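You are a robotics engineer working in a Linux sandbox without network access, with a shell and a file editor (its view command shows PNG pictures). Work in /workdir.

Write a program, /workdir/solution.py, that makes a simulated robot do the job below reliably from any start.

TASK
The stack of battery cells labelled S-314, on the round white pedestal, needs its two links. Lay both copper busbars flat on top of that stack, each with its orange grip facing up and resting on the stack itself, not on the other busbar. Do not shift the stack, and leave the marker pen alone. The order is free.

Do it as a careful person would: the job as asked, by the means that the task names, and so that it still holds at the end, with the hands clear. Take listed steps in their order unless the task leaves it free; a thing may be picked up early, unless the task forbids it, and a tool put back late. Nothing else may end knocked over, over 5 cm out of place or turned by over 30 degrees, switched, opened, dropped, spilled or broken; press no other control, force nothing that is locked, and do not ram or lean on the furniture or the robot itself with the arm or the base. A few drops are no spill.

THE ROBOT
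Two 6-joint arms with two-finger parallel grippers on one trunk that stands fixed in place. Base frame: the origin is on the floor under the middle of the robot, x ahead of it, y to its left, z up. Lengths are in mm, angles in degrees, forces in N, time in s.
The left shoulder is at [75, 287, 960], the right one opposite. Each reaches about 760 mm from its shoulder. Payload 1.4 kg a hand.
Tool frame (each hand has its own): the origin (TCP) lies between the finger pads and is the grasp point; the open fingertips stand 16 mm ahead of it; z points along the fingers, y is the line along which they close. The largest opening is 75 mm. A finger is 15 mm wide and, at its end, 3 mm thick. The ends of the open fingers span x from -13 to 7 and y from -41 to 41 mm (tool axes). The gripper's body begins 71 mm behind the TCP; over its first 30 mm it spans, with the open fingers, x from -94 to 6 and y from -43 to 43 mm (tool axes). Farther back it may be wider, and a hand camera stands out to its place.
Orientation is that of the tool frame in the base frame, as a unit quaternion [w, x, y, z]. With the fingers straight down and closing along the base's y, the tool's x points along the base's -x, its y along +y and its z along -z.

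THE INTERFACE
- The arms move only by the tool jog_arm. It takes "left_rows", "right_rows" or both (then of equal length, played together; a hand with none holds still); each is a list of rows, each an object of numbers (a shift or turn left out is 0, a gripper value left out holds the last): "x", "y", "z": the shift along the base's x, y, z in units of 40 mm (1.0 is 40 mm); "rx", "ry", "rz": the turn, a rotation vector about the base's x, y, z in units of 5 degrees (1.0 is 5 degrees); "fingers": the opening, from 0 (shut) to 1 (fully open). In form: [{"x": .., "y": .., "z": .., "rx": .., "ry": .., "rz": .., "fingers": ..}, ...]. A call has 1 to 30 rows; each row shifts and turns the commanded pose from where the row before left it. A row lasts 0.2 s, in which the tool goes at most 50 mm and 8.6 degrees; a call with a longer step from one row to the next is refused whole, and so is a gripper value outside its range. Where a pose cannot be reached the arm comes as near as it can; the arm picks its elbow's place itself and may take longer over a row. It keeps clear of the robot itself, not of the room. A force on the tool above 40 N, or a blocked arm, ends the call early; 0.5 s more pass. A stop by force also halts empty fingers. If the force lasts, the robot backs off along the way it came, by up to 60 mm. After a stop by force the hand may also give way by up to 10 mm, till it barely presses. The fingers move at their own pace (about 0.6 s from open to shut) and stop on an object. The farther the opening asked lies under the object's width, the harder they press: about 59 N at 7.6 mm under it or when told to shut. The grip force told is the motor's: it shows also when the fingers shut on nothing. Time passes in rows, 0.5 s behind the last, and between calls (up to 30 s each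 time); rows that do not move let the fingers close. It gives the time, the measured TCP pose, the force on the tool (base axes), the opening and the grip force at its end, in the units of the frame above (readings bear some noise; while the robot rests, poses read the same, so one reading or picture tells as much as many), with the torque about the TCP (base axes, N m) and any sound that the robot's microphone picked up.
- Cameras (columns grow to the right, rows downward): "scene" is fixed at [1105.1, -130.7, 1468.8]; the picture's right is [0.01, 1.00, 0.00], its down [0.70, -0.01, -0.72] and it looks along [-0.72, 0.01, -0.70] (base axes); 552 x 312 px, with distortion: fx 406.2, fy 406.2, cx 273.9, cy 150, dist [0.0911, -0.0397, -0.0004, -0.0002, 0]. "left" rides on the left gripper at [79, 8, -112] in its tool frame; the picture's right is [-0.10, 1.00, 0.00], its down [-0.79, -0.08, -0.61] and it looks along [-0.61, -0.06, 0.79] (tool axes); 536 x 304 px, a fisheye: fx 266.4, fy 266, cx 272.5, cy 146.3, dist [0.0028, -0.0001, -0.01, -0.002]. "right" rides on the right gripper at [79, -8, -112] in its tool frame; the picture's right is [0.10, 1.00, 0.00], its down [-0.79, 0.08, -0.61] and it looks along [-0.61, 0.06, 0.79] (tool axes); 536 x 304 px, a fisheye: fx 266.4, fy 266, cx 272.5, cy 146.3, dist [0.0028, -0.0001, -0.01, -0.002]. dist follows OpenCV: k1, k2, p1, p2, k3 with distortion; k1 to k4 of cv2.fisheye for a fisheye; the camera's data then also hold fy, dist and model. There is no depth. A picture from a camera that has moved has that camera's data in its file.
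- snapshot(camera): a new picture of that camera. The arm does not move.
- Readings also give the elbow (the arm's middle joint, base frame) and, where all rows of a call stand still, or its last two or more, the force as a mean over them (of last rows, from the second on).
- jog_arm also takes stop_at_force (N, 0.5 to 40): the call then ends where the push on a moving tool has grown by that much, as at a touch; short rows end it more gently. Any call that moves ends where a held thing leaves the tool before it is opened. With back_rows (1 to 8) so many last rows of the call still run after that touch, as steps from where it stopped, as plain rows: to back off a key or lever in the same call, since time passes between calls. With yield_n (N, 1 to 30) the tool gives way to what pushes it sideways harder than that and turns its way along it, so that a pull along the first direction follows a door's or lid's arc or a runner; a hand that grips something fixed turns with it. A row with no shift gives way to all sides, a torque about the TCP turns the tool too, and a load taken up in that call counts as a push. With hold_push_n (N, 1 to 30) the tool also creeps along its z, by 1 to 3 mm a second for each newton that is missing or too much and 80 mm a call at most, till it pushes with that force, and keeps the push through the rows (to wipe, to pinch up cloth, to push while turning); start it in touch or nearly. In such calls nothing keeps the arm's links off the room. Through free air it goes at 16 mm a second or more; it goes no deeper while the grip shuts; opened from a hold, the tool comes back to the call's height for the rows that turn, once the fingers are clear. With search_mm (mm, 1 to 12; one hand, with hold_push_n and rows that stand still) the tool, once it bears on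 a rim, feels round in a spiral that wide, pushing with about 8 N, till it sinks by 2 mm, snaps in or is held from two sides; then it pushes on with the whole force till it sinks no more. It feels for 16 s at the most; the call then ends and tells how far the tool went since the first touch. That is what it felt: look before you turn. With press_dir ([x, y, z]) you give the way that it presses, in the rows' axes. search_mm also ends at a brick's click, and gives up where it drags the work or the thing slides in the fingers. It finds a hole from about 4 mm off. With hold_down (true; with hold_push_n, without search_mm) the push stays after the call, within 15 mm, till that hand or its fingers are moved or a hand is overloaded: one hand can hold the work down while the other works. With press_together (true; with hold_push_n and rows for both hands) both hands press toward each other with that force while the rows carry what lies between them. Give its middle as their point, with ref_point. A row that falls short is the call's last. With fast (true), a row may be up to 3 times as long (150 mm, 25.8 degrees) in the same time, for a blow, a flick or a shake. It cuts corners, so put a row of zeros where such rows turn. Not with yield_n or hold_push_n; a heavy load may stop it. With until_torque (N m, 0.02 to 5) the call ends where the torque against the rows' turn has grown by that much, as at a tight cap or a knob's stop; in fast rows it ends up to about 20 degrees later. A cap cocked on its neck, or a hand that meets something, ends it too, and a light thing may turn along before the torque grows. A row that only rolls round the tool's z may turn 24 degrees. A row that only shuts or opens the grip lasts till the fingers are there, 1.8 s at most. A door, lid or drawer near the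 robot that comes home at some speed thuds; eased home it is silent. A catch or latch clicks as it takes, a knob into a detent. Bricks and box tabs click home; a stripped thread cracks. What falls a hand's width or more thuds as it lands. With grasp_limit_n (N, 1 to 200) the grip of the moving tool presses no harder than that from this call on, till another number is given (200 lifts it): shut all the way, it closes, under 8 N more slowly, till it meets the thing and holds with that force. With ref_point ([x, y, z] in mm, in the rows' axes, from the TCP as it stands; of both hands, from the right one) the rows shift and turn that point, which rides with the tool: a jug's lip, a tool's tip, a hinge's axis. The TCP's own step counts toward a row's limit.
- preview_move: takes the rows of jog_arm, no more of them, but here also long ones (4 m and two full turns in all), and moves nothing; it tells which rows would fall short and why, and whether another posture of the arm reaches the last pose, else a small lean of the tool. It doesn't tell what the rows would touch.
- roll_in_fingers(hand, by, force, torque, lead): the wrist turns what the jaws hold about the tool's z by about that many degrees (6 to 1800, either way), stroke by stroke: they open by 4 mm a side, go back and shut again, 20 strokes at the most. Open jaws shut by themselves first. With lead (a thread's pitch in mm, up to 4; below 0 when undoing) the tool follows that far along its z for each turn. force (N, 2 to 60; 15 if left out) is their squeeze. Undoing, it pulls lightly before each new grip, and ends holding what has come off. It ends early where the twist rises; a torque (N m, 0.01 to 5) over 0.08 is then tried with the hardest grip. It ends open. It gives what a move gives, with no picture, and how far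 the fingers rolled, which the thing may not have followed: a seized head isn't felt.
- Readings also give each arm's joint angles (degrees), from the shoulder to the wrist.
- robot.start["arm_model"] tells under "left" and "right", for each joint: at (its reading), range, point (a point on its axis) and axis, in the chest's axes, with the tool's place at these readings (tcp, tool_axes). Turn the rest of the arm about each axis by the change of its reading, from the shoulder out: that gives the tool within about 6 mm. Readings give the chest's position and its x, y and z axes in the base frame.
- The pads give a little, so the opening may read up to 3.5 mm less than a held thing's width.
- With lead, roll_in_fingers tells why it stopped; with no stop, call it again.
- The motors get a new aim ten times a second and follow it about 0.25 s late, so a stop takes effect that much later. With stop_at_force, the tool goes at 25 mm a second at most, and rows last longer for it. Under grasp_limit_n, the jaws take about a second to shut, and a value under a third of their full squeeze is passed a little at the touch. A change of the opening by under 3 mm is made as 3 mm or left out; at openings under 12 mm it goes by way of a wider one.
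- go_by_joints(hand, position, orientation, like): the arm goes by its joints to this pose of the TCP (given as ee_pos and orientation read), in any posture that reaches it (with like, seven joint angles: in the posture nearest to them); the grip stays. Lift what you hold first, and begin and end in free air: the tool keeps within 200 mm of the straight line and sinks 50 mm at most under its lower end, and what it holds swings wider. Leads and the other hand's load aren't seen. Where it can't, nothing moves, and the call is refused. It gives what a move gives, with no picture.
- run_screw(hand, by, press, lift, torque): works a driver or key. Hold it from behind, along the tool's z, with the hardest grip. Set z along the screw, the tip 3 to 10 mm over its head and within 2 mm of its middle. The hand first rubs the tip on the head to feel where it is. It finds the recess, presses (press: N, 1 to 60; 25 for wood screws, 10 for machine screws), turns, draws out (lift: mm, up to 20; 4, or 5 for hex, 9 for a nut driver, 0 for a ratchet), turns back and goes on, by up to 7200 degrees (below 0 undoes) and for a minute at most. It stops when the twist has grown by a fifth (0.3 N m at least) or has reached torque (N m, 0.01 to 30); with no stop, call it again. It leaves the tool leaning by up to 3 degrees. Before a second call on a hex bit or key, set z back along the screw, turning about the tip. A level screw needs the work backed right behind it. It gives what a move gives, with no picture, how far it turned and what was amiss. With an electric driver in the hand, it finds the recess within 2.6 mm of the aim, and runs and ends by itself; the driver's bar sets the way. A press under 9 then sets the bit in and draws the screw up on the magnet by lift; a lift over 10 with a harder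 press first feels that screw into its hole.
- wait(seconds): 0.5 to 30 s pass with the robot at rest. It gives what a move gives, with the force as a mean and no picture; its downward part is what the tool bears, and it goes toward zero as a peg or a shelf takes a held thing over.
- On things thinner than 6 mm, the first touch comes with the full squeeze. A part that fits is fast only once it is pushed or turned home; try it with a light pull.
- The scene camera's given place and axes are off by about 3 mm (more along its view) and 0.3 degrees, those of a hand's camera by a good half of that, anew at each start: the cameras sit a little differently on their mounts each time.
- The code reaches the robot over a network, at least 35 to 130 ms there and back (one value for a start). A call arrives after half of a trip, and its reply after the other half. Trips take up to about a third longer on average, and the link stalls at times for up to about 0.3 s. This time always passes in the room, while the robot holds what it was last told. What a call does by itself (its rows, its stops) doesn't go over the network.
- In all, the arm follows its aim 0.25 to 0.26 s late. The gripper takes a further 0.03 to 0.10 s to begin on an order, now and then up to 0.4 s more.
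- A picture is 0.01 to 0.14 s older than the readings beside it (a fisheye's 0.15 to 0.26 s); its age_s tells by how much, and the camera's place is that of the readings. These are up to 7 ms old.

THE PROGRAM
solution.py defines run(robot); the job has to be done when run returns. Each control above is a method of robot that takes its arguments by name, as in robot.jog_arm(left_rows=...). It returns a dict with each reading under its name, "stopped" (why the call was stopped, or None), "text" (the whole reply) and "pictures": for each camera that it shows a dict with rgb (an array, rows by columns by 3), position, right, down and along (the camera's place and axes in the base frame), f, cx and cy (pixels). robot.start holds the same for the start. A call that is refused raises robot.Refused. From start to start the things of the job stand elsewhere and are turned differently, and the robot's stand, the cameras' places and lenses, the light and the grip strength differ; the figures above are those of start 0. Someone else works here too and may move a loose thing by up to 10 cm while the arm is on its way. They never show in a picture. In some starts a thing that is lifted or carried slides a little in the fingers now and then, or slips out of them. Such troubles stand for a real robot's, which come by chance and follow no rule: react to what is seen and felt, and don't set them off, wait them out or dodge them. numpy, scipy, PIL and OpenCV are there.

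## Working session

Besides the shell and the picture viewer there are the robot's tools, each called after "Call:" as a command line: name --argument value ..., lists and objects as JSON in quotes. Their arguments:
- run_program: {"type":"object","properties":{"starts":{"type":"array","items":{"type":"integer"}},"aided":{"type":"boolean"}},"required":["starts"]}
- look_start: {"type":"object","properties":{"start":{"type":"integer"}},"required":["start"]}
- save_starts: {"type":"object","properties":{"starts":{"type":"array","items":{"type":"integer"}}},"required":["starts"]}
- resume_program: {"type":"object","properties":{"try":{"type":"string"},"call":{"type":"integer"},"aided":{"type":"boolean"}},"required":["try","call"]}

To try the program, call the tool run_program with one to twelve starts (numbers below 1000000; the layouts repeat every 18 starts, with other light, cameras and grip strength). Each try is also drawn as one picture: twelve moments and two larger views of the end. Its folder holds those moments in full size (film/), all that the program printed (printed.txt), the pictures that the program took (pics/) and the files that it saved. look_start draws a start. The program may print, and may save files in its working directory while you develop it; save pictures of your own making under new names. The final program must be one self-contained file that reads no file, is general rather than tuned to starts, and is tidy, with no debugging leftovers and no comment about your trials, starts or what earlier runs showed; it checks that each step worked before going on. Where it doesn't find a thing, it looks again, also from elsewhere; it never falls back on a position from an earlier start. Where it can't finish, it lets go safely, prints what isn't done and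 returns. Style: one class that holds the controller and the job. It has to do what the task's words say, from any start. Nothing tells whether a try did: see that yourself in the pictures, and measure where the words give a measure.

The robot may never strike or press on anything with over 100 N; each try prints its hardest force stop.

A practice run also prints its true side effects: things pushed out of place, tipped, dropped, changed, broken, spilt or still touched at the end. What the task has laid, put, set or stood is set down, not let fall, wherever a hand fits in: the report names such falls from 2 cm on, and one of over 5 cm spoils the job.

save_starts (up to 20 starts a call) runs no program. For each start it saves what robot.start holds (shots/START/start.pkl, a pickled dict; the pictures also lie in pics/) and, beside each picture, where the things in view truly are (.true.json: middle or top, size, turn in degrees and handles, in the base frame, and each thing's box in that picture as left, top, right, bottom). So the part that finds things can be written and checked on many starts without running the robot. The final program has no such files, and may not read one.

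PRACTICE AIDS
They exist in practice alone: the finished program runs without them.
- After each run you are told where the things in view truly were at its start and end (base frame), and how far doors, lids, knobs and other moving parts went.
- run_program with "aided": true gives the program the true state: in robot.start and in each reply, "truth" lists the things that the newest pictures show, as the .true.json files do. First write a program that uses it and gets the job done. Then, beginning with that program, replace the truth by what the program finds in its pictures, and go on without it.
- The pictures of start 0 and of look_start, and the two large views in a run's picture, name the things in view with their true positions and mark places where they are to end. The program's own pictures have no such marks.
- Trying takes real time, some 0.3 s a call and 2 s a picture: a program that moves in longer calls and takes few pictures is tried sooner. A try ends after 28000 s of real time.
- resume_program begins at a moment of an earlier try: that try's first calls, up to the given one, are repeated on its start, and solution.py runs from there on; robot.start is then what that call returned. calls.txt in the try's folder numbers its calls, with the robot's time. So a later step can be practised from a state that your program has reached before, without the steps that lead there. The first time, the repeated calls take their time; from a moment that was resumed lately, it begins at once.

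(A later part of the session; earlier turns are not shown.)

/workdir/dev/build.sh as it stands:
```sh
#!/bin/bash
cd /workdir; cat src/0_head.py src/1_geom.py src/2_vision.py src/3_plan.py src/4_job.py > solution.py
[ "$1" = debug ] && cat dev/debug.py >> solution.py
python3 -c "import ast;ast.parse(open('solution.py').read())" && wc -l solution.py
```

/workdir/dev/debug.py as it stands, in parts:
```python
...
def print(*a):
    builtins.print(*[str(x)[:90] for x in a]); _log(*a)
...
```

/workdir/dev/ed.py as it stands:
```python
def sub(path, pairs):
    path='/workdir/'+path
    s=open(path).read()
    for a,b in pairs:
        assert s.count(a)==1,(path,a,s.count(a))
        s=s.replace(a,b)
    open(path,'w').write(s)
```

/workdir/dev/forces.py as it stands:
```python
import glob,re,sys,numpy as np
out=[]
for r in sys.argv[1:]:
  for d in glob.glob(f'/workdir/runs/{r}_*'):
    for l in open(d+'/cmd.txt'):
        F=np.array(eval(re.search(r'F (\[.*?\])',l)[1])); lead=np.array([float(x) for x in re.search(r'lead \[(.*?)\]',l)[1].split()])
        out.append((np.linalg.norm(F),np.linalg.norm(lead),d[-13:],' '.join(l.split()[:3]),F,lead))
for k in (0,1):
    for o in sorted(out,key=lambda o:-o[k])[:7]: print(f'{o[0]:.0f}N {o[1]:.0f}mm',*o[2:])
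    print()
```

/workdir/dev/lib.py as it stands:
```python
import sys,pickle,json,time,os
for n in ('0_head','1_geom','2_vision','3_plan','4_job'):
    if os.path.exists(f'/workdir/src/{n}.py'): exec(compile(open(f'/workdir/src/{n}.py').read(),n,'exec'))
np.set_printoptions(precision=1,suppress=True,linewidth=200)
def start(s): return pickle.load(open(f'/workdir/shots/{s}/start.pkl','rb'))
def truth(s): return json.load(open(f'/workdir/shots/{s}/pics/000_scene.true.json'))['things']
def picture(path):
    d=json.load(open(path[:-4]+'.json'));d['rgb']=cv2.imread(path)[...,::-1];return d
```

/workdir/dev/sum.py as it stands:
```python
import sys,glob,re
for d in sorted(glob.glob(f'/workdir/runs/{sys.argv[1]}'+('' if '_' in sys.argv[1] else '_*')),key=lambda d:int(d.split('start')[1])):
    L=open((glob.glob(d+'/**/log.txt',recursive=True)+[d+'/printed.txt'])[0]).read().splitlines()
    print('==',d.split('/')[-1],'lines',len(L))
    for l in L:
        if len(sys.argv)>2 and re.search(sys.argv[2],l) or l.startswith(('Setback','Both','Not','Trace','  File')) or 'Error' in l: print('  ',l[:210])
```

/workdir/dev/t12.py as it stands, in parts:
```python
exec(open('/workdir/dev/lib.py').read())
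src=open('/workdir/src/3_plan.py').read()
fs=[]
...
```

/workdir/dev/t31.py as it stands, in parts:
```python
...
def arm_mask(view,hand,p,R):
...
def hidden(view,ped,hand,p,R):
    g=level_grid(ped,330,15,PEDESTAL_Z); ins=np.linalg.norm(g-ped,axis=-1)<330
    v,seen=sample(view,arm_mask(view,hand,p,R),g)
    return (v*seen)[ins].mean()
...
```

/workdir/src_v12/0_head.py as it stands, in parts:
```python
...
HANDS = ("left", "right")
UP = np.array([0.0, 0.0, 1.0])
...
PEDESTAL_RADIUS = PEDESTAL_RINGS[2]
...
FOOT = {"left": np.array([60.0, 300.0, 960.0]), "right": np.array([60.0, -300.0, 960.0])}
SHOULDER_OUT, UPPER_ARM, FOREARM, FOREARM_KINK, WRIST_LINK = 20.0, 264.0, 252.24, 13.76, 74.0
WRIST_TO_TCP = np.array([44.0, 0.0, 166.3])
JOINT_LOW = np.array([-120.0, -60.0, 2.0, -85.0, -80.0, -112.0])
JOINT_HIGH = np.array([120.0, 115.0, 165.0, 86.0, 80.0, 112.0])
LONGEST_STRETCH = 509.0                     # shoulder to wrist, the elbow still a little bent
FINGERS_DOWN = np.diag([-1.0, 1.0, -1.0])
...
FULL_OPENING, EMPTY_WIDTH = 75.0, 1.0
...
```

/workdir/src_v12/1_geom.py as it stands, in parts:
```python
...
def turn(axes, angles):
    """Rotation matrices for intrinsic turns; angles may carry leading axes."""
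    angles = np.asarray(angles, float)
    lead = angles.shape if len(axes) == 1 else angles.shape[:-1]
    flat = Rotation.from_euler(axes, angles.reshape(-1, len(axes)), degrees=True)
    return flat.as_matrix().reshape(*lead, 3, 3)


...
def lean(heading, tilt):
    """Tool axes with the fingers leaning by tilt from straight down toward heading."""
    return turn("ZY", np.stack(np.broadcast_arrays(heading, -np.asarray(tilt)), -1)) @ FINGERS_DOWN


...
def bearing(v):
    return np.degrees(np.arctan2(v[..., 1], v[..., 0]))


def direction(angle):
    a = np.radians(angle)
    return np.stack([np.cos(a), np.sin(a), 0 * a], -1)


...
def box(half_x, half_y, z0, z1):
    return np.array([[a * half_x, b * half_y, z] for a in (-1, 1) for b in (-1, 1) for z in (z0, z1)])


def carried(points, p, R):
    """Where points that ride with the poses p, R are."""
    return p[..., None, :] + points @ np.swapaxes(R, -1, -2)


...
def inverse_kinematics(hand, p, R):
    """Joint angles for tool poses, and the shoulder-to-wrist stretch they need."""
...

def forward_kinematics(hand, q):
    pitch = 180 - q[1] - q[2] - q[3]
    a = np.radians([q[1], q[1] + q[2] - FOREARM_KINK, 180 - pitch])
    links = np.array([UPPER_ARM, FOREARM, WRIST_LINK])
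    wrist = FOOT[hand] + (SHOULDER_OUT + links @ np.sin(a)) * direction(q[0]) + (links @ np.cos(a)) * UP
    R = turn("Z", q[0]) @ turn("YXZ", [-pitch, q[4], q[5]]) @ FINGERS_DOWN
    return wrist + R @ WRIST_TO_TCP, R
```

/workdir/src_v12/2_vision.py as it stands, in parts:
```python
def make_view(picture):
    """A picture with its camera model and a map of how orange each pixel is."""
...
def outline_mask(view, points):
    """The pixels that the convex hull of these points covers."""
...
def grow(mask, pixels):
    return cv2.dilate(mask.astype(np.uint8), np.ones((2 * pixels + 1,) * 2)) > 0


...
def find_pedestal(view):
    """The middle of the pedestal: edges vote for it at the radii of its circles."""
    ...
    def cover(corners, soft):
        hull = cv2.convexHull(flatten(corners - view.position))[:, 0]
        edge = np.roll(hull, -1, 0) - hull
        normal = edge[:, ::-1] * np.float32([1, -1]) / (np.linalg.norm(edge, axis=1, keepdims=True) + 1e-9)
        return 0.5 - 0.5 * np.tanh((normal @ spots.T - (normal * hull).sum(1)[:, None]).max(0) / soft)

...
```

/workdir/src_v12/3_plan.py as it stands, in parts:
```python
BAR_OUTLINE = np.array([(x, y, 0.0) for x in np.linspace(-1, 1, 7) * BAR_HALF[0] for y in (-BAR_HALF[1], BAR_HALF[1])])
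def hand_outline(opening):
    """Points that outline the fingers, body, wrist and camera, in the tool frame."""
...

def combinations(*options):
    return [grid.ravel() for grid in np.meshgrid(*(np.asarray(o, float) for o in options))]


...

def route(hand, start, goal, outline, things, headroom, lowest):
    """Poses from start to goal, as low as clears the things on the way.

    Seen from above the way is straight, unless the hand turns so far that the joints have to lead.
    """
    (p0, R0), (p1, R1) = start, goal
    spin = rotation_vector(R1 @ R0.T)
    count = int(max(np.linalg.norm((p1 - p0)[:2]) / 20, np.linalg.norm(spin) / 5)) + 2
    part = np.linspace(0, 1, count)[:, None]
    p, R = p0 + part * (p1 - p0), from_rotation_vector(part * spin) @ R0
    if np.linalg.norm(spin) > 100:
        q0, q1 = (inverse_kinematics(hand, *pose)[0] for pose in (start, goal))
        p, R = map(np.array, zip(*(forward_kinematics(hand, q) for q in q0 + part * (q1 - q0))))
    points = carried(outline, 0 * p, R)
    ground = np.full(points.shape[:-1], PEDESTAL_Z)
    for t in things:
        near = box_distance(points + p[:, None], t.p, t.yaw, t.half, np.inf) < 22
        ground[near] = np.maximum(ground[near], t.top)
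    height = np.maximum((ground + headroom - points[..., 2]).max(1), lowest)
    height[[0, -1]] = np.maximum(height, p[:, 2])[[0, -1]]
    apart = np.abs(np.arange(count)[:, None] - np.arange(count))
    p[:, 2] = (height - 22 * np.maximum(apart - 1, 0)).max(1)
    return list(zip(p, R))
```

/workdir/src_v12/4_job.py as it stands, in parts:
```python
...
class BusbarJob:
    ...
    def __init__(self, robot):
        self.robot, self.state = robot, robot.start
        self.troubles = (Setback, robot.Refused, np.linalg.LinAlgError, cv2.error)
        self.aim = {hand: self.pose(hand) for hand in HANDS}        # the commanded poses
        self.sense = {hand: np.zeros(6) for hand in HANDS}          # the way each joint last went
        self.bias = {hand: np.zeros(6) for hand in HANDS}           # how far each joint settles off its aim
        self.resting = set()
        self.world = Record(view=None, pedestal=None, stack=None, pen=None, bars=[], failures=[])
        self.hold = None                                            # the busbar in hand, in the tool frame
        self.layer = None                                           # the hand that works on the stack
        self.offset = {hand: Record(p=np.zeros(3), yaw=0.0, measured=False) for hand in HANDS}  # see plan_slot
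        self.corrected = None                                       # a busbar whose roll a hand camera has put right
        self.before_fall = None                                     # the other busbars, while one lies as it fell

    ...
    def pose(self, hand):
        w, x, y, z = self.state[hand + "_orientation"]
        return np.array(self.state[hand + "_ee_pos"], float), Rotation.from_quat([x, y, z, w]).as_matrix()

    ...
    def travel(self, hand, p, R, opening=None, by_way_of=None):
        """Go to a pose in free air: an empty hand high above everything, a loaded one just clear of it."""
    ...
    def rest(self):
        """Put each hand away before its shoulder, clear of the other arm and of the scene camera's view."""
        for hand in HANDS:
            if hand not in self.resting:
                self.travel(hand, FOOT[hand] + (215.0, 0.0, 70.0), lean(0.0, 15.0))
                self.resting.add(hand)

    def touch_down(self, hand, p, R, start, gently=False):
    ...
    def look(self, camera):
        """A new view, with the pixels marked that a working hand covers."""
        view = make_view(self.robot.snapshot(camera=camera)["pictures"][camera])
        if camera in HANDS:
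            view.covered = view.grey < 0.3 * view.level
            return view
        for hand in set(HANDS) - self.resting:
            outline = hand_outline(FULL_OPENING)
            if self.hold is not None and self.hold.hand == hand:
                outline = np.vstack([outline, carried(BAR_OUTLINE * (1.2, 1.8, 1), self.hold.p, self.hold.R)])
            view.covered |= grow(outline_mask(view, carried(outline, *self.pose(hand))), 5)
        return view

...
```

View /workdir/dev/behind.png

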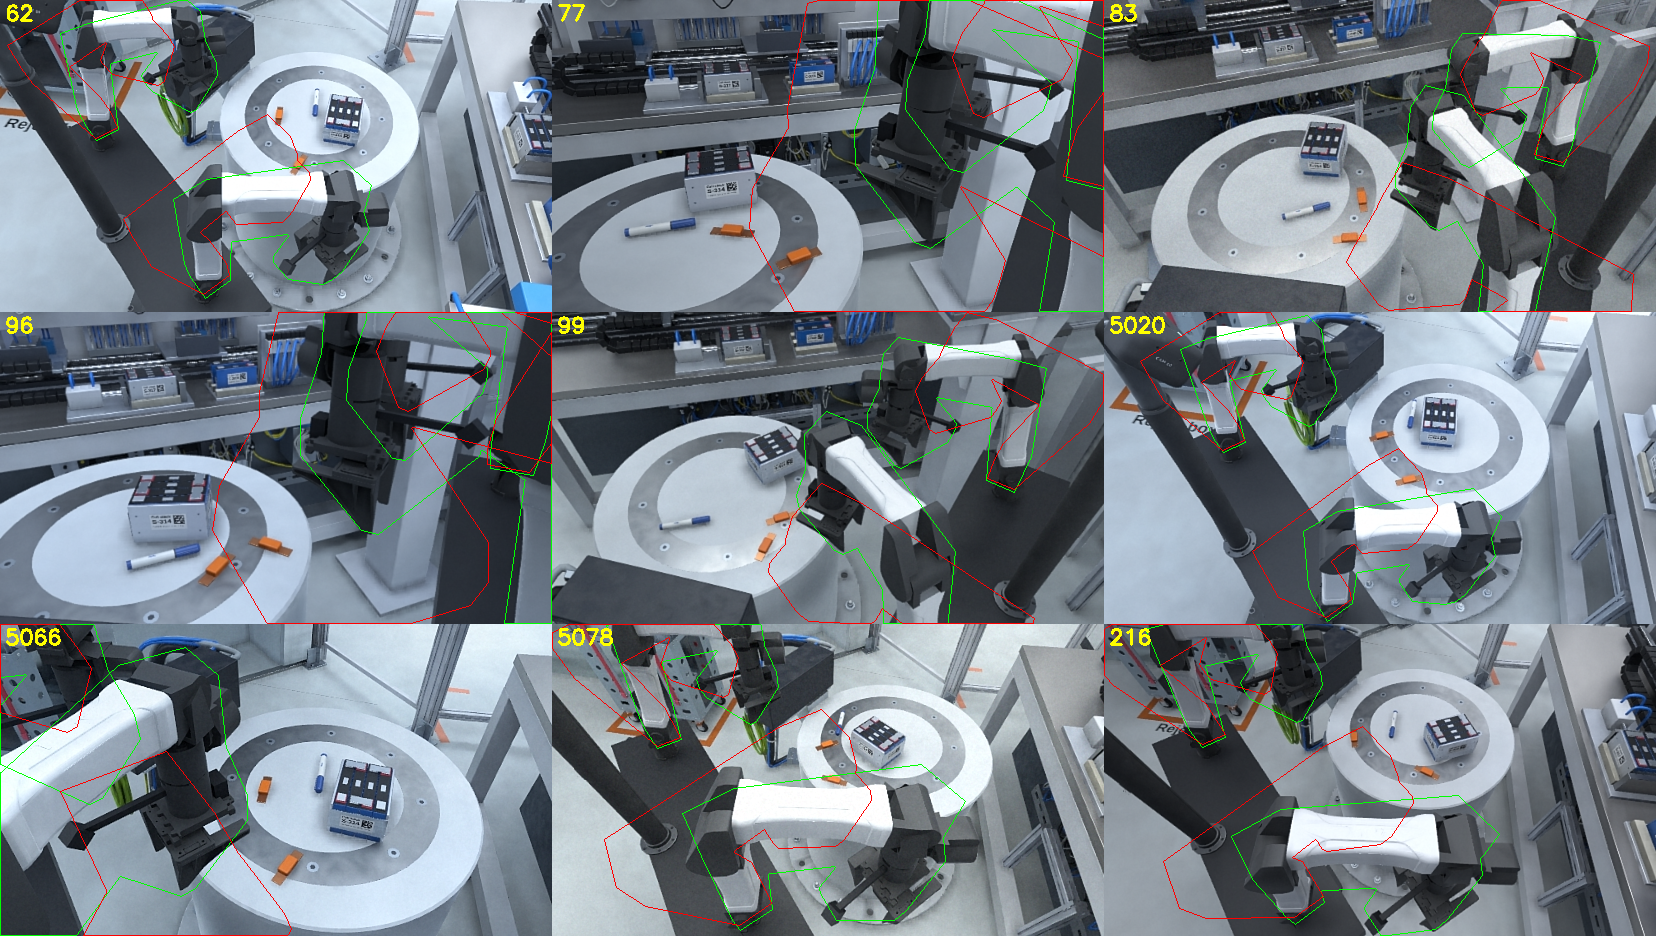

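```bash
cd /workdir && cat > dev/t33.py <<'E'
exec(open('/workdir/dev/t31.py').read().split("if __name__")[0])
res=pickle.load(open('/workdir/dev/cams.pkl','rb'))
import collections
C=collections.Counter()
for s,ped,cam in res:
    st=start(s)
    C[(int(round(st['left_joint angles'][0]/10))*10,int(round(st['right_joint angles'][0]/10))*10)]+=1
print(C)
P=np.array([[*start(s)['left_ee_pos'],*start(s)['right_ee_pos']] for s,_,_ in res]); print(P.min(0),P.max(0))
for s in (62,77,83,96,99,5020,5066,5078,5058,113,5050,23,5015):
    st=start(s); view=make_view(st['pictures']['scene']); ped=find_pedestal(view)
    hand='left' if view.position[1]>0 else 'right'
    print(s,hand,view.position.round(), st[hand+'_ee_pos'])
    for r,h,t in ((215,70,15),(160,70,10),(215,20,15),(260,70,15)):
        print('   ',r,h,t,[int(100*hidden(view,ped,hand,FOOT[hand]+r*direction(sw)+h*UP,lean(sw,t))) for sw in range(-75,76,15)])
E
python3 dev/t33.py
```

```text
Counter({(40, 30): 43, (30, 40): 39, (40, 40): 37, (40, 20): 17, (30, 30): 14, (30, -30): 12, (40, -40): 6, (40, -30): 6, (-40, 40): 4, (40, 10): 4, (0, 30): 4, (0, 10): 4, (20, 40): 3, (-30, 40): 2, (20, -30): 1})
[ 246.1   55.9 1019.3  245.6 -476.9 1019.1] [ 306.5  474.8 1023.5  321.5  -64.5 1025.8]
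62 right [ -49. -718. 1905.] [256.5, -466.2, 1020.4]
    215 70 15 [0, 0, 0, 5, 10, 13, 13, 6, 0, 0, 0]
    160 70 10 [0, 0, 0, 2, 5, 7, 7, 2, 0, 0, 0]
    215 20 15 [0, 0, 0, 1, 5, 7, 8, 4, 0, 0, 0]
    260 70 15 [0, 0, 1, 8, 16, 21, 21, 12, 2, 0, 0]
77 left [ 145.  559. 1352.] [246.1, 113.7, 1022.5]
    215 70 15 [0, 0, 0, 0, 5, 20, 31, 38, 42, 23, 0]
    160 70 10 [0, 0, 0, 0, 0, 7, 10, 12, 9, 0, 0]
    215 20 15 [0, 0, 0, 0, 6, 16, 24, 31, 22, 0, 0]
    260 70 15 [0, 0, 0, 0, 11, 34, 54, 67, 79, 79, 0]
83 left [ 140.  659. 1742.] [256.7, 96.2, 1022.5]
    215 70 15 [0, 0, 0, 0, 1, 3, 3, 0, 0, 0, 0]
    160 70 10 [0, 0, 0, 0, 0, 0, 0, 0, 0, 0, 0]
    215 20 15 [0, 0, 0, 0, 0, 0, 0, 0, 0, 0, 0]
    260 70 15 [0, 0, 0, 1, 8, 13, 11, 3, 0, 0, 0]
96 left [ 197.  567. 1327.] [254.2, 102.4, 1022.1]
    215 70 15 [0, 0, 0, 0, 3, 16, 22, 24, 13, 0, 0]
    160 70 10 [0, 0, 0, 0, 0, 3, 2, 3, 0, 0, 0]
    215 20 15 [0, 0, 0, 0, 5, 12, 16, 15, 1, 0, 0]
    260 70 15 [0, 0, 0, 0, 10, 33, 49, 59, 68, 25, 0]
99 left [  67.  602. 1774.] [299.1, 144.7, 1022.6]
    215 70 15 [0, 0, 0, 0, 3, 6, 4, 0, 0, 0, 0]
    160 70 10 [0, 0, 0, 0, 0, 0, 0, 0, 0, 0, 0]
    215 20 15 [0, 0, 0, 0, 0, 2, 1, 0, 0, 0, 0]
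    260 70 15 [0, 0, 0, 2, 10, 14, 11, 4, 0, 0, 0]
5020 right [ -29. -650. 1946.] [273.0, -446.4, 1020.9]
    215 70 15 [0, 0, 0, 0, 4, 7, 8, 4, 0, 0, 0]
    160 70 10 [0, 0, 0, 0, 1, 3, 3, 1, 0, 0, 0]
    215 20 15 [0, 0, 0, 0, 1, 3, 4, 2, 0, 0, 0]
    260 70 15 [0, 0, 0, 2, 8, 13, 15, 10, 1, 0, 0]
5066 right [ 221. -501. 1498.] [302.6, -138.3, 1022.7]
    215 70 15 [0, 0, 0, 0, 3, 5, 3, 0, 0, 0, 0]
    160 70 10 [0, 0, 0, 0, 0, 0, 0, 0, 0, 0, 0]
    215 20 15 [0, 0, 0, 0, 0, 0, 0, 0, 0, 0, 0]
    260 70 15 [0, 0, 0, 3, 20, 26, 15, 4, 0, 0, 0]
5078 right [  95. -568. 1596.] [266.9, -454.6, 1019.5]
    215 70 15 [0, 0, 0, 8, 15, 18, 10, 2, 0, 0, 0]
    160 70 10 [0, 0, 0, 2, 6, 5, 2, 0, 0, 0, 0]
    215 20 15 [0, 0, 0, 1, 6, 9, 6, 0, 0, 0, 0]
    260 70 15 [0, 0, 2, 16, 29, 35, 21, 6, 0, 0, 0]
5058 right [ 124. -559. 1640.] [250.6, -472.0, 1020.7]
    215 70 15 [0, 0, 0, 2, 9, 13, 10, 3, 0, 0, 0]
    160 70 10 [0, 0, 0, 0, 2, 4, 2, 0, 0, 0, 0]
    215 20 15 [0, 0, 0, 0, 2, 6, 6, 1, 0, 0, 0]
    260 70 15 [0, 0, 0, 6, 17, 26, 22, 9, 0, 0, 0]
113 left [ 319.  729. 1560.] [257.2, 465.2, 1019.3]
    215 70 15 [0, 0, 0, 0, 0, 0, 0, 0, 0, 0, 0]
    160 70 10 [0, 0, 0, 0, 0, 0, 0, 0, 0, 0, 0]
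    215 20 15 [0, 0, 0, 0, 0, 0, 0, 0, 0, 0, 0]
    260 70 15 [0, 0, 0, 0, 0, 0, 0, 0, 0, 0, 0]
5050 right [ 397. -700. 1419.] [284.6, -173.5, 1022.8]
    215 70 15 [0, 0, 0, 0, 0, 0, 0, 0, 0, 0, 0]
    160 70 10 [0, 0, 0, 0, 0, 0, 0, 0, 0, 0, 0]
    215 20 15 [0, 0, 0, 0, 0, 0, 0, 0, 0, 0, 0]
    260 70 15 [0, 0, 0, 0, 0, 0, 0, 0, 0, 0, 0]
23 left [ 408.  840. 1420.] [257.3, 465.7, 1019.9]
    215 70 15 [0, 0, 0, 0, 0, 0, 0, 0, 0, 0, 0]
    160 70 10 [0, 0, 0, 0, 0, 0, 0, 0, 0, 0, 0]
    215 20 15 [0, 0, 0, 0, 0, 0, 0, 0, 0, 0, 0]
    260 70 15 [0, 0, 0, 0, 0, 0, 0, 0, 0, 0, 0]
5015 right [ 471. -505. 1591.] [255.0, -98.9, 1022.3]
    215 70 15 [0, 0, 0, 0, 0, 0, 0, 0, 0, 0, 0]
    160 70 10 [0, 0, 0, 0, 0, 0, 0, 0, 0, 0, 0]
    215 20 15 [0, 0, 0, 0, 0, 0, 0, 0, 0, 0, 0]
    260 70 15 [0, 0, 0, 0, 0, 0, 0, 0, 0, 0, 0]
```

```bash
cd /workdir && cat dev/ed.py && cat > dev/e1.py <<'E'
exec(open('/workdir/dev/ed.py').read())
sub('src/0_head.py',[("WRIST_TO_TCP = np.array([44.0, 0.0, 166.3])\n","WRIST_TO_TCP = np.array([44.0, 0.0, 166.3])\nLINK_RADIUS = 35.0\n")])
sub('src/1_geom.py',[('''def forward_kinematics(hand, q):
    pitch = 180 - q[1] - q[2] - q[3]
    a = np.radians([q[1], q[1] + q[2] - FOREARM_KINK, 180 - pitch])
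    links = np.array([UPPER_ARM, FOREARM, WRIST_LINK])
    wrist = FOOT[hand] + (SHOULDER_OUT + links @ np.sin(a)) * direction(q[0]) + (links @ np.cos(a)) * UP
    R = turn("Z", q[0]) @ turn("YXZ", [-pitch, q[4], q[5]]) @ FINGERS_DOWN
    return wrist + R @ WRIST_TO_TCP, R
''','''def skeleton(hand, q):
    """The places of the shoulder, the elbow and the two ends of the wrist's link."""
    lengths = np.array([SHOULDER_OUT, UPPER_ARM, FOREARM, WRIST_LINK])
    slopes = np.radians([90.0, q[1], q[1] + q[2] - FOREARM_KINK, q[1] + q[2] + q[3]])
    links = np.outer(lengths * np.sin(slopes), direction(q[0])) + np.outer(lengths * np.cos(slopes), UP)
    return FOOT[hand] + np.cumsum(links, 0)


def forward_kinematics(hand, q):
    R = turn("Z", q[0]) @ turn("YXZ", [q[1] + q[2] + q[3] - 180, q[4], q[5]]) @ FINGERS_DOWN
    return skeleton(hand, q)[-1] + R @ WRIST_TO_TCP, R
''')])
sub('src/3_plan.py',[('''def combinations(*options):''','''def arm_mask(view, hand, p, R, load=None):
    """The pixels that an arm covers, with its hand in this pose and a load given in the tool frame."""
    outline = np.vstack([part for part in (hand_outline(FULL_OPENING), load) if part is not None])
    joints = skeleton(hand, inverse_kinematics(hand, p, R)[0])[:, None] + LINK_RADIUS * box(1, 1, -1, 1)
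    links = [outline_mask(view, np.vstack(ends)) for ends in zip(joints, joints[1:])]
    return np.any(links, 0) | grow(outline_mask(view, carried(outline, p, R)), 5)


def combinations(*options):'''),
('''def route(hand,''','''def plan_rest(world, hand):
    """A pose before the shoulder, swung aside as far as it takes to leave the pedestal in the scene camera's view."""
    swings = np.sign(FOOT[hand][1]) * np.array([0.0, 15.0, 30.0, 45.0, -15.0, -30.0])
    poses = [(FOOT[hand] + 215 * direction(swing) + 70 * UP, lean(swing, 15.0)) for swing in swings]
    if world.pedestal is None:
        return poses[0]
    top = outline_mask(world.view, world.pedestal + (PEDESTAL_RADIUS - 40) * direction(np.arange(0, 360, 15)))
    return min(poses, key=lambda pose: np.sum(top & arm_mask(world.view, hand, *pose)))


def route(hand,''')])
sub('src/4_job.py',[
('''        self.world = Record(view=None, pedestal=None, stack=None, pen=None, bars=[], failures=[])
''','''        view = make_view(robot.start["pictures"]["scene"])
        self.world = Record(view=view, pedestal=find_pedestal(view), stack=None, pen=None, bars=[], failures=[])
'''),
('''        """Put each hand away before its shoulder, clear of the other arm and of the scene camera's view."""
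''','''        """Put each hand away, clear of the other arm and of the scene camera's view."""
'''),
("self.travel(hand, FOOT[hand] + (215.0, 0.0, 70.0), lean(0.0, 15.0))","self.travel(hand, *plan_rest(self.world, hand))"),
('''        """A new view, with the pixels marked that a working hand covers."""''','''        """A new view, with the pixels marked that the arms cover."""'''),
('''        for hand in set(HANDS) - self.resting:
            outline = hand_outline(FULL_OPENING)
            if self.hold is not None and self.hold.hand == hand:
                outline = np.vstack([outline, carried(BAR_OUTLINE * (1.2, 1.8, 1), self.hold.p, self.hold.R)])
            view.covered |= grow(outline_mask(view, carried(outline, *self.pose(hand))), 5)
''','''        for hand in HANDS:
            loaded = self.hold is not None and self.hold.hand == hand
            load = carried(BAR_OUTLINE * (1.2, 1.8, 1), self.hold.p, self.hold.R) if loaded else None
            view.covered |= arm_mask(view, hand, *self.pose(hand), load)
''')])
E
python3 dev/e1.py && cat > dev/t34.py <<'E'
exec(open('/workdir/dev/lib.py').read())
import collections
rng=np.random.default_rng(0)
for _ in range(5):
    q=rng.uniform([-50,-20,40,-60,-50,-90],[50,80,120,60,50,90]); p,R=forward_kinematics('left',q); print(np.abs(inverse_kinematics('left',p,R)[0]-q).max().round(4),end=' ')
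print()
for s in sorted(int(x) for x in os.listdir('/workdir/shots') if x.isdigit()):
    st=start(s); view=make_view(st['pictures']['scene']); t=time.process_time(); ped=find_pedestal(view)
    w=Record(view=view,pedestal=ped); out=[]
    top = outline_mask(view, ped + (PEDESTAL_RADIUS - 40) * direction(np.arange(0, 360, 15)))
    for hand in HANDS:
        p,R=plan_rest(w,hand); out.append((round(float(bearing(p-FOOT[hand]))), int((top&arm_mask(view,hand,p,R)).sum())))
    if any(a or b for a,b in out): print(s,view.position.round(),ped,out,round(time.process_time()-t,2))
E
python3 dev/t34.py; cat dev/debug.py
```

```text
def sub(path, pairs):
    path='/workdir/'+path
    s=open(path).read()
    for a,b in pairs:
        assert s.count(a)==1,(path,a,s.count(a))
        s=s.replace(a,b)
    open(path,'w').write(s)
360.0 0.0 0.0 0.0 0.0 
62 [ -49. -718. 1905.] [744.  28. 770.] [(0, 0), (-45, 78)] 0.09
77 [ 145.  559. 1352.] [756.  96. 770.] [(-30, 0), (0, 0)] 0.06
83 [ 140.  659. 1742.] [748.  36. 770.] [(30, 0), (0, 0)] 0.07
96 [ 197.  567. 1327.] [744.  32. 770.] [(-30, 0), (0, 0)] 0.07
99 [  67.  602. 1774.] [788.  64. 770.] [(45, 0), (0, 0)] 0.09
216 [ 119. -540. 1649.] [736.  36. 770.] [(0, 0), (-45, 0)] 0.08
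5020 [ -29. -650. 1946.] [752.  32. 770.] [(0, 0), (-45, 0)] 0.07
5058 [ 124. -559. 1640.] [736.  36. 770.] [(0, 0), (-45, 0)] 0.08
5066 [ 221. -501. 1498.] [744.  48. 770.] [(0, 0), (-30, 0)] 0.07
5078 [  95. -568. 1596.] [780.   0. 770.] [(0, 0), (-45, 42)] 0.07


# ---- development wrapper ----
import functools
np.set_printoptions(precision=1, suppress=True, linewidth=200)
import builtins
def _log(*a):
    with open('log.txt','a') as f: builtins.print(*a,file=f)
def print(*a):
    builtins.print(*[str(x)[:90] for x in a]); _log(*a)
def _truth(job):
    T = job.state.get('truth') or []
    return ' '.join(f"[{t['centre'][0]:.0f} {t['centre'][1]:.0f} {t['centre'][2]:.0f} y{t['yaw']:.0f} t{t['tilt']}]" for t in T if 'bus' in t['name'])
def _wrap(name, show):
    f = getattr(BusbarJob, name)
    @functools.wraps(f)
    def g(self, *a, **k):
        r = f(self, *a, **k)
        _log(f"{self.state['time']:.0f} {name}", show(self, r, *a), _truth(self))
        return r
    setattr(BusbarJob, name, g)
def _bar(b): return 'None' if b is None else f"{b.p} y{b.yaw:.0f} r{b.roll} m{b.misfit:.2f} s{b.seen:.2f}"
def _tilt(R): return np.degrees(np.arccos(-R[2, 2]))
def _sight(s, b, g, *a):
    p, R = s.pose(g.hand); tw = b.R @ g.bar_R.T
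    miss = ((p + R @ FINGERTIP - b.p) @ tw - (g.p - g.bar.p) - g.R @ FINGERTIP) @ turn('Z', g.heading)
    return f"d{b.p - g.bar.p} E{rotation_vector(tw) @ turn('Z', g.heading)} miss{miss} r{b.roll} m{b.misfit:.2f} str{inverse_kinematics(g.hand, p, R)[1]:.0f}"
_wrap('survey', lambda s, r: f"stack {s.world.stack.p[:2]} y{s.world.stack.yaw:.0f} " + ' | '.join(_bar(b) + (f" mg{margin_on_stack(s.world.stack, carried(BAR_OUTLINE, b.p, b.R)).min():.0f}" + f" way{seating(s.world.stack, b.p[None], np.array([b.yaw]))[0].ravel()} laid={is_laid(s.world, b)}" if b.p[2] > 800 else '') for b in s.world.bars))
_wrap('choose_grasp', lambda s, g: f"{g.hand} ends={g.by_ends} {g.kind} cost {g.cost:.0f} head {g.heading:.0f} tilt {_tilt(g.R):.0f} layer {s.layer}")
_wrap('sight', _sight)
_wrap('check_hold', lambda s, r: f"{s.hold.p} rot{rotation_vector(s.hold.R @ nominal_hold('left').R.T)} w{s.state[s.hold.hand + '_gripper_width']}")
_wrap('hover', lambda s, t, *a: f"{t.p} y{t.yaw:.0f} tilt {t.tilt:.0f} cost {t.cost:.0f} err {s.pose(s.hold.hand)[0] - s.release_pose(t)[0] - HEADROOM * UP}")
_wrap('touch_down', lambda s, r, h, p, R, *a: f"err {s.pose(h)[0] - p} str{inverse_kinematics(h, p, R)[1]:.0f}")
_cor = BusbarJob.correct
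def _co(o, slot, b):
    r = _cor(o, slot, b)
    _log(f"   correct {r:.1f} {b.p[:2] - slot.p[:2]} off {o.p} {o.yaw:.1f} tilt {slot.tilt}")
    return r
BusbarJob.correct = staticmethod(_co)
_lb, _last = locate_bar, [None]
def locate_bar(*a, **k):
    _last[0] = _lb(*a, **k)
    return _last[0]
def _mh(s, r, slot):
    b, T = _last[0], s.state.get('truth') or []
    st = [t for t in T if 'stack' in t['name']]
    if b is None or not st: return 'None'
    mid = b.p + 7 * b.R[:, 2]
    t = min((t for t in T if 'bus' in t['name']), key=lambda t: np.linalg.norm(t['centre'] - mid))
    return f"{'HIDDEN' if r is None else 'ok'} seen {b.seen:.2f} m{b.misfit:.2f} err {(mid - s.world.stack.p - t['centre'] + st[0]['centre'])[:2]} {wrap(b.yaw - t['yaw'], 180):.0f}"
_wrap('measure_held', _mh)
_wrap('push', lambda s, r, g: f'{g.stroke.ravel()}')
_cmd = BusbarJob.command
def _c(self, hand, aims, opening=None):
    import sys
    try: _cmd(self, hand, aims, opening)
    finally:
        if 'reach' in self.state['text'] or 'short' in self.state['text']: _log('TEXT', [l for l in self.state['text'].splitlines() if 'reach' in l or 'short' in l])
    qa = inverse_kinematics(hand, *self.aim[hand])[0]
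    if np.linalg.norm(self.aim[hand][0] - self.pose(hand)[0]) > 35: _log('TEXT', str({k: v for k, v in self.state.items() if k not in ('text', 'pictures', 'truth') and not k.startswith(('left', 'right'))}) + self.state['text'][600:].replace('\n', ' / '))
    q = inverse_kinematics(hand, *self.pose(hand))[0]
    f, names = sys._getframe(1), []
    while f and len(names) < 5: names.append(f.f_code.co_name); f = f.f_back
    with open('cmd.txt', 'a') as o: builtins.print(f"{self.state['time']:.0f}", '/'.join(n for n in names if n != 'g'), hand, 'p', self.pose(hand)[0], 'lead', self.aim[hand][0] - self.pose(hand)[0], 'q', q, 'qa-q', (qa - q)[1:4], 'bias', self.bias[hand][1:4], 'F', self.state[hand + '_contact_force'], _truth(self), file=o)
BusbarJob.command = _c
_wrap('let_go', lambda s, r: '')
_wrap('put_back', lambda s, r: '')
_wrap('aligned', lambda s, r, v: '')
```

```bash
cd /workdir && dev/build.sh debug
```

```text
1529 solution.py
```

Call:
run_program --starts '[62,77,83,96,99,216,5020,5058,5066,5078]'

```text
start 62: the program ran to its end; ended at 288 s after 195 calls; force stops 0; side effects: none; picture: runs/063_start62/film.png
truly, at the start (base frame, mm): copper busbar middle [537.0, -99.0, 777.0], turned -158.0 degrees; cell stack middle [760.0, -70.0, 818.0], turned -141.0 degrees; copper busbar middle [624.0, 116.0, 777.0], turned -135.0 degrees
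truly, at the end (base frame, mm): copper busbar middle [748.0, -77.0, 868.0], turned 126.0 degrees; cell stack middle [760.0, -70.0, 818.0], turned -141.0 degrees; copper busbar middle [724.0, -106.0, 873.0], turned -49.0 degrees
Setback: stopped in row 7 (right hand): the held thing left the tool; the commanded pose i
Both busbars lie on the stack.

start 77: the program ran to its end; ended at 189 s after 130 calls; force stops 0; side effects: none; picture: runs/063_start77/film.png
truly, at the start (base frame, mm): copper busbar middle [670.0, 50.0, 777.0], turned 23.0 degrees; cell stack middle [786.0, -48.0, 818.0], turned -134.0 degrees; copper busbar middle [508.0, 44.0, 777.0], turned -121.0 degrees
truly, at the end (base frame, mm): copper busbar middle [746.0, -81.0, 873.0], turned -55.0 degrees; cell stack middle [786.0, -48.0, 818.0], turned -134.0 degrees; copper busbar middle [778.0, -55.0, 868.0], turned -55.0 degrees
Both busbars lie on the stack.

start 83: the program ran to its end; ended at 128 s after 91 calls; force stops 0; side effects: none; picture: runs/063_start83/film.png
truly, at the start (base frame, mm): copper busbar middle [523.0, -34.0, 777.0], turned 124.0 degrees; cell stack middle [703.0, -130.0, 818.0], turned 110.0 degrees; copper busbar middle [491.0, 100.0, 777.0], turned -150.0 degrees
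truly, at the end (base frame, mm): copper busbar middle [727.0, -132.0, 871.0], turned 106.0 degrees; cell stack middle [703.0, -130.0, 818.0], turned 110.0 degrees; copper busbar middle [681.0, -125.0, 871.0], turned -75.0 degrees
Both busbars lie on the stack.

start 96: the program ran to its end; ended at 87 s after 60 calls; force stops 0; side effects: none; picture: runs/063_start96/film.png
truly, at the start (base frame, mm): copper busbar middle [472.0, -37.0, 777.0], turned -2.0 degrees; cell stack middle [692.0, -27.0, 818.0], turned 27.0 degrees; copper busbar middle [537.0, 59.0, 777.0], turned 85.0 degrees
truly, at the end (base frame, mm): copper busbar middle [670.0, -42.0, 868.0], turned -65.0 degrees; cell stack middle [692.0, -27.0, 818.0], turned 27.0 degrees; copper busbar middle [704.0, -18.0, 868.0], turned 114.0 degrees
Both busbars lie on the stack.

start 99: the program ran to its end; ended at 181 s after 116 calls; force stops 0; side effects: none; picture: runs/063_start99/film.png
truly, at the start (base frame, mm): copper busbar middle [569.0, 57.0, 777.0], turned 53.0 degrees; cell stack middle [713.0, -107.0, 818.0], turned 65.0 degrees; copper busbar middle [549.0, 156.0, 777.0], turned -78.0 degrees
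truly, at the end (base frame, mm): copper busbar middle [723.0, -91.0, 871.0], turned -91.0 degrees; cell stack middle [713.0, -107.0, 818.0], turned 65.0 degrees; copper busbar middle [684.0, -109.0, 871.0], turned -90.0 degrees
Both busbars lie on the stack.

start 216: the program ran to its end; ended at 147 s after 105 calls; force stops 0; side effects: none; picture: runs/063_start216/film.png
truly, at the start (base frame, mm): copper busbar middle [622.0, -148.0, 777.0], turned 113.0 degrees; cell stack middle [767.0, -100.0, 818.0], turned 161.0 degrees; copper busbar middle [506.0, 136.0, 777.0], turned 58.0 degrees; marker pen middle [665.0, 100.0, 779.0], turned -135.0 degrees
truly, at the end (base frame, mm): copper busbar middle [760.0, -98.0, 868.0], turned 80.0 degrees; cell stack middle [767.0, -100.0, 818.0], turned 161.0 degrees; copper busbar middle [722.0, -85.0, 873.0], turned 75.0 degrees
Both busbars lie on the stack.

start 5020: the program ran to its end; ended at 220 s after 137 calls; force stops 0; side effects: none; picture: runs/063_start5020/film.png
truly, at the start (base frame, mm): copper busbar middle [500.0, -63.0, 777.0], turned -20.0 degrees; cell stack middle [716.0, 52.0, 818.0], turned -133.0 degrees; copper busbar middle [536.0, 144.0, 777.0], turned -16.0 degrees
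truly, at the end (base frame, mm): copper busbar middle [708.0, 38.0, 868.0], turned -47.0 degrees; cell stack middle [716.0, 52.0, 818.0], turned -133.0 degrees; copper busbar middle [672.0, 13.0, 873.0], turned 138.0 degrees
Setback: stopped in row 8 (left hand): the held thing left the tool; the commanded pose is
Setback: stopped in row 6 (right hand): the held thing left the tool; the commanded pose i
Both busbars lie on the stack.

start 5058: the program ran to its end; ended at 144 s after 93 calls; force stops 0; side effects: none; picture: runs/063_start5058/film.png
truly, at the start (base frame, mm): copper busbar middle [622.0, -148.0, 777.0], turned 113.0 degrees; cell stack middle [767.0, -100.0, 818.0], turned 161.0 degrees; copper busbar middle [506.0, 136.0, 777.0], turned 58.0 degrees
truly, at the end (base frame, mm): copper busbar middle [759.0, -98.0, 868.0], turned 80.0 degrees; cell stack middle [767.0, -100.0, 818.0], turned 161.0 degrees; copper busbar middle [718.0, -87.0, 873.0], turned 73.0 degrees
Both busbars lie on the stack.

start 5066: the program ran to its end; ended at 626 s after 385 calls; force stops 0; side effects: none; picture: runs/063_start5066/film.png
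truly, at the start (base frame, mm): copper busbar middle [537.0, -99.0, 777.0], turned -158.0 degrees; cell stack middle [760.0, -70.0, 818.0], turned -141.0 degrees; copper busbar middle [624.0, 116.0, 777.0], turned -135.0 degrees
truly, at the end (base frame, mm): copper busbar middle [753.0, -79.0, 868.0], turned -55.0 degrees; cell stack middle [760.0, -70.0, 818.0], turned -141.0 degrees; copper busbar middle [718.0, -97.0, 873.0], turned -53.0 degrees
Setback: stopped in row 7 (right hand): the held thing left the tool; the commanded pose i
Setback: the busbar lies another way up than it seemed from afar.
Setback: the busbar is not where it was seen.
Setback: the busbar lies another way up than it seemed from afar.
Setback: stopped in row 9 (left hand): the held thing left the tool; the commanded pose is
Setback: the busbar lies another way up than it seemed from afar.
Setback: stopped in row 14 (left hand): the held thing left the tool; the commanded pose i
Setback: stopped in row 5 (right hand): the held thing left the tool; the commanded pose i
Setback: stopped in row 5 (left hand): the held thing left the tool; the commanded pose is
Setback: the busbar lies another way up than it seemed from afar.
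Setback: stopped in row 5 (left hand): the held thing left the tool; the commanded pose is
Setback: the busbar lies another way up than it seemed from afar.
Setback: stopped in row 5 (right hand): the held thing left the tool; the commanded pose i
Setback: stopped in row 9 (right hand): the held thing left the tool; the commanded pose i
Both busbars lie on the stack.

start 5078: the program ran to its end; ended at 129 s after 89 calls; force stops 0; side effects: none; picture: runs/063_start5078/film.png
truly, at the start (base frame, mm): copper busbar middle [483.0, -42.0, 777.0], turned 127.0 degrees; cell stack middle [692.0, -13.0, 818.0], turned 99.0 degrees; copper busbar middle [559.0, 112.0, 777.0], turned 170.0 degrees; marker pen middle [667.0, 181.0, 779.0], turned -135.0 degrees
truly, at the end (base frame, mm): copper busbar middle [690.0, 1.0, 871.0], turned 113.0 degrees; cell stack middle [692.0, -13.0, 818.0], turned 99.0 degrees; copper busbar middle [660.0, -36.0, 871.0], turned 113.0 degrees
Both busbars lie on the stack.
```

```bash
cd /workdir && python3 dev/sum.py 063_start5066 'survey|choose|hover' | cut -c1-220; python3 dev/forces.py 063 | tail -15
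```

```text
== 063_start5066 lines 164
   8 survey stack [763.2 -57.2] y-141 [625.7 131.6 770. ] y47 r0 m0.09 s1.01 | [538.9 -86.  770. ] y23 r0 m0.07 s1.09 
   8 choose_grasp right ends=False sides cost 14 head 23 tilt 45 layer right 
   30 hover [564. -92. 770.] y60 tilt 49 cost 16 err [-2.4 -2.6 -1.8] 
   48 survey stack [763.2 -57.1] y-141 [566.5 -92.1 770. ] y59 r0 m0.06 s1.09 | [625.7 131.5 770. ] y47 r0 m0.09 s1.01 
   48 choose_grasp right ends=True ends cost 9 head 329 tilt 45 layer right 
   75 hover [753.5 -65.  861. ] y-51 tilt 78 cost 10 err [-3.8 -1.  -8.8] 
   93 survey stack [763.5 -57. ] y-141 [754.8 -67.3 863.5] y125 r0 m0.06 s1.09 mg12 way[ 15.3 -31.2 -40.2] laid=True | [625.7 131.5 770. ] y47 r0 m0.09 s1.01 
   93 survey stack [763.5 -57. ] y-141 [754.7 -67.4 863.5] y125 r0 m0.06 s1.09 mg12 way[ 15.1 -31.1 -40.1] laid=True | [625.7 131.5 770. ] y47 r0 m0.09 s1.01 
   93 choose_grasp left ends=True ends cost 16 head 317 tilt 45 layer right 
   117 hover [584.   8. 770.] y264 tilt 42 cost 12 err [-3.3  1.4 -4.9] 
   132 survey stack [763.5 -57. ] y-141 [754.8 -67.3 863.5] y125 r0 m0.06 s1.09 mg12 way[ 15.3 -31.3 -40.3] laid=True | [582.6  26.4 770. ] y85 r0 m0.09 s1.03 
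   132 choose_grasp right ends=True ends cost 7 head 355 tilt 45 layer right 
   Setback: stopped in row 7 (right hand): the held thing left the tool; the commanded pose is now the measured one.
   174 survey stack [763.5 -57. ] y-141 [754.8 -67.3 863.5] y125 r0 m0.06 s1.09 mg12 way[ 15.4 -31.2 -40.4] laid=True | [646.7  -7.7 770. ] y103 r0 m0.15 s1.04 
   174 choose_grasp right ends=True ends cost 21 head 373 tilt 49 layer right 
   Setback: the busbar lies another way up than it seemed from afar.
   192 survey stack [763.5 -57. ] y-141 [754.7 -67.4 863.5] y125 r0 m0.06 s1.09 mg12 way[ 15.3 -31.1 -40.2] laid=True | [646.7  -7.7 770. ] y-77 r180 m0.15 s1.04 
   192 choose_grasp left ends=False sides cost 84 head -65 tilt 49 layer right 
   Setback: the busbar is not where it was seen.
   211 survey stack [763.5 -57. ] y-141 [754.8 -67.3 863.5] y125 r0 m0.06 s1.09 mg12 way[ 15.4 -31.2 -40.3] laid=True | [565.9  11.7 770. ] y104 r0 m0.14 s1.04 
   211 choose_grasp right ends=True ends cost 1 head 374 tilt 45 layer right 
   Setback: the busbar lies another way up than it seemed from afar.
   229 survey stack [763.5 -57. ] y-141 [754.8 -67.3 863.5] y125 r0 m0.06 s1.09 mg12 way[ 15.4 -31.3 -40.4] laid=True | [565.9  11.7 770. ] y-76 r180 m0.14 s1.04 
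   229 choose_grasp left ends=False sides cost 31 head -76 tilt 45 layer right 
   Setback: stopped in row 9 (left hand): the held thing left the tool; the commanded pose is now the measured one.
   256 survey stack [763.5 -57. ] y-141 [754.7 -67.3 863.5] y125 r0 m0.06 s1.09 mg12 way[ 15.3 -31.2 -40.2] laid=True | [519.7  50.9 770. ] y140 r0 m0.11 s1.04 
   256 choose_grasp right ends=True ends cost 0 head 410 tilt 45 layer right 
   Setback: the busbar lies another way up than it seemed from afar.
   274 survey stack [763.5 -57. ] y-141 [754.8 -67.4 863.5] y125 r0 m0.06 s1.09 mg12 way[ 15.2 -31.2 -40.2] laid=True | [519.7  50.9 770. ] y-40 r-90 m0.11 s1.04 
   274 choose_grasp left ends=False sides cost 14 head -40 tilt 45 layer right 
   Setback: stopped in row 14 (left hand): the held thing left the tool; the commanded pose is now the measured one.
   302 survey stack [763.5 -57. ] y-141 [754.7 -67.3 863.5] y125 r0 m0.06 s1.09 mg12 way[ 15.2 -31.2 -40.2] laid=True | [621.1  24.7 770. ] y131 r0 m0.08 s1.02 
   302 choose_grasp right ends=True ends cost 7 head 401 tilt 45 layer right 
   Setback: stopped in row 5 (right hand): the held thing left the tool; the commanded pose is now the measured one.
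   331 survey stack [763.5 -57. ] y-141 [754.8 -67.3 863.5] y125 r0 m0.06 s1.09 mg12 way[ 15.2 -31.2 -40.2] laid=True | [619.3  27.3 770. ] y131 r-90 m0.09 s1.02 
   331 choose_grasp left ends=False sides cost 16 head 311 tilt 45 layer right 
   Setback: stopped in row 5 (left hand): the held thing left the tool; the commanded pose is now the measured one.
   360 survey stack [763.5 -57. ] y-141 [754.8 -67.3 863.5] y125 r0 m0.06 s1.09 mg12 way[ 15.5 -31.3 -40.4] laid=True | [606.5   5.7 770. ] y153 r-90 m0.07 s1.03 
   360 choose_grasp left ends=False sides cost 14 head 333 tilt 45 layer right 
   Setback: the busbar lies another way up than it seemed from afar.
   375 survey stack [763.5 -57. ] y-141 [754.9 -67.3 863.5] y125 r0 m0.06 s1.09 mg12 way[ 15.3 -31.3 -40.2] laid=True | [606.5   5.7 770. ] y-27 r180 m0.07 s1.03 
   375 choose_grasp left ends=False sides cost 23 head -27 tilt 45 layer right 
   Setback: stopped in row 5 (left hand): the held thing left the tool; the commanded pose is now the measured one.
   401 survey stack [763.5 -57. ] y-141 [754.8 -67.2 863.5] y125 r0 m0.06 s1.09 mg12 way[ 15.3 -31.3 -40.2] laid=True | [600.7   3.5 770. ] y154 r-90 m0.08 s1.03 
   401 choose_grasp left ends=False sides cost 14 head 334 tilt 45 layer right 
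   Setback: the busbar lies another way up than it seemed from afar.
   416 survey stack [763.5 -57. ] y-141 [754.8 -67.3 863.5] y125 r0 m0.06 s1.09 mg12 way[ 15.2 -31.3 -40.2] laid=True | [600.7   3.5 770. ] y-26 r180 m0.08 s1.03 
   416 choose_grasp left ends=False sides cost 23 head -26 tilt 45 layer right 
   442 hover [504.  48. 770.] y84 tilt -62 cost 37 err [-1.1  1.4  1.5] 
   460 survey stack [763.5 -57. ] y-141 [754.8 -67.3 863.5] y125 r0 m0.06 s1.09 mg12 way[ 15.3 -31.3 -40.3] laid=True | [508.1 102.7 770. ] y90 r0 m0.07 s1.04 
   460 choose_grasp right ends=True ends cost 6 head 360 tilt 45 layer right 
   Setback: stopped in row 5 (right hand): the held thing left the tool; the commanded pose is now the measured one.
   492 survey stack [763.5 -57. ] y-141 [754.8 -67.3 863.5] y125 r0 m0.06 s1.09 mg12 way[ 15.4 -31.2 -40.3] laid=True | [507.  100.6 770. ] y90 r0 m0.07 s1.05 
   492 choose_grasp right ends=True ends cost 6 head 360 tilt 45 layer right 
   Setback: stopped in row 9 (right hand): the held thing left the tool; the commanded pose is now the measured one.
   525 survey stack [763.5 -57. ] y-141 [754.8 -67.3 863.5] y125 r0 m0.06 s1.09 mg12 way[ 15.2 -31.2 -40.1] laid=True | [563.9   8.1 770. ] y112 r-90 m0.09 s1.03 
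   525 choose_grasp left ends=False sides cost 19 head 292 tilt 45 layer right 
   552 hover [544. -12. 770.] y324 tilt 40 cost 14 err [-4.4  0.  -7.3] 
   572 survey stack [763.5 -57. ] y-141 [754.8 -67.3 863.5] y125 r0 m0.06 s1.09 mg12 way[ 15.1 -31.2 -40.1] laid=True | [552.9  23.6 770. ] y152 r0 m0.08 s1.04 
   572 choose_grasp right ends=True ends cost 3 head 422 tilt 45 layer right 
   605 hover [720.1 -86.5 866. ] y-56 tilt 66 cost 9 err [ 0.4  0.3 -4.2] 
   625 survey stack [763.4 -57. ] y-141 [754.2 -67.7 863.5] y125 r0 m0.05 s0.89 mg12 way[ 14.6 -30.6 -39.6] laid=True | [724.1 -82.3 863.5] y127 r0 m0.04 s0.85 mg9 way[-16.    1.9 -11.9] laid=True 
   625 survey stack [763.4 -57. ] y-141 [754.1 -67.8 863.5] y125 r0 m0.05 s0.89 mg12 way[ 14.5 -30.5 -39.4] laid=True | [724.  -82.3 863.5] y127 r0 m0.04 s0.85 mg9 way[-16.3   2.  -12. ] laid=True 
   Both busbars lie on the stack.
15N 6mm /063_start216 135 touch_down/set_down/lay/step right [-13.3  -7.   -0.4] [ 1.7 -0.1  5.3]
15N 5mm s/063_start77 147 move/approach/take/step/work right [-14.1  -4.9   0.9] [-0.8  2.4 -4.2]
14N 19mm s/063_start99 78 move/lay/step/work/run right [13.3  5.3 -2. ] [ 1.7  3.  18.7]
14N 7mm 063_start5066 82 touch_down/set_down/lay/step right [-13.3  -3.4   0.1] [2.4 1.4 6.7]
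13N 14mm s/063_start77 59 touch_down/approach/take/step right [-9.4 -8.8  3.2] [ -2.4  -3.5 -13.8]
13N 5mm s/063_start62 276 touch_down/set_down/lay/step right [-13.1  -1.6  -0.3] [2.4 1.7 4.4]

10N 26mm s/063_start77 80 move/lift/lay/step/work right [-8.9 -2.8 -1.8] [ 3.7  0.  26.1]
3N 26mm s/063_start77 171 move/lift/lay/step/work right [ 1.6  0.5 -2.9] [ 2.6  1.1 25.8]
9N 24mm /063_start216 36 move/lay/step/work/run right [ 7.9  4.  -2.9] [ 2.2  1.4 23.4]
8N 23mm s/063_start96 31 move/lay/step/work/run right [ 6.9  2.8 -1.6] [ 3.5 -0.8 22.7]
8N 22mm /063_start216 126 move/lay/step/work/run right [ 7.   3.6 -1. ] [ 4.7 -3.5 20.9]
2N 21mm s/063_start77 119 move/lift/take/step/work right [ 0.3  0.  -2.4] [ 5.6  3.4 19.8]
10N 19mm s/063_start77 172 move/lay/step/work/run right [ 9.2  2.2 -1.4] [ 0.7  3.9 18.9]
```

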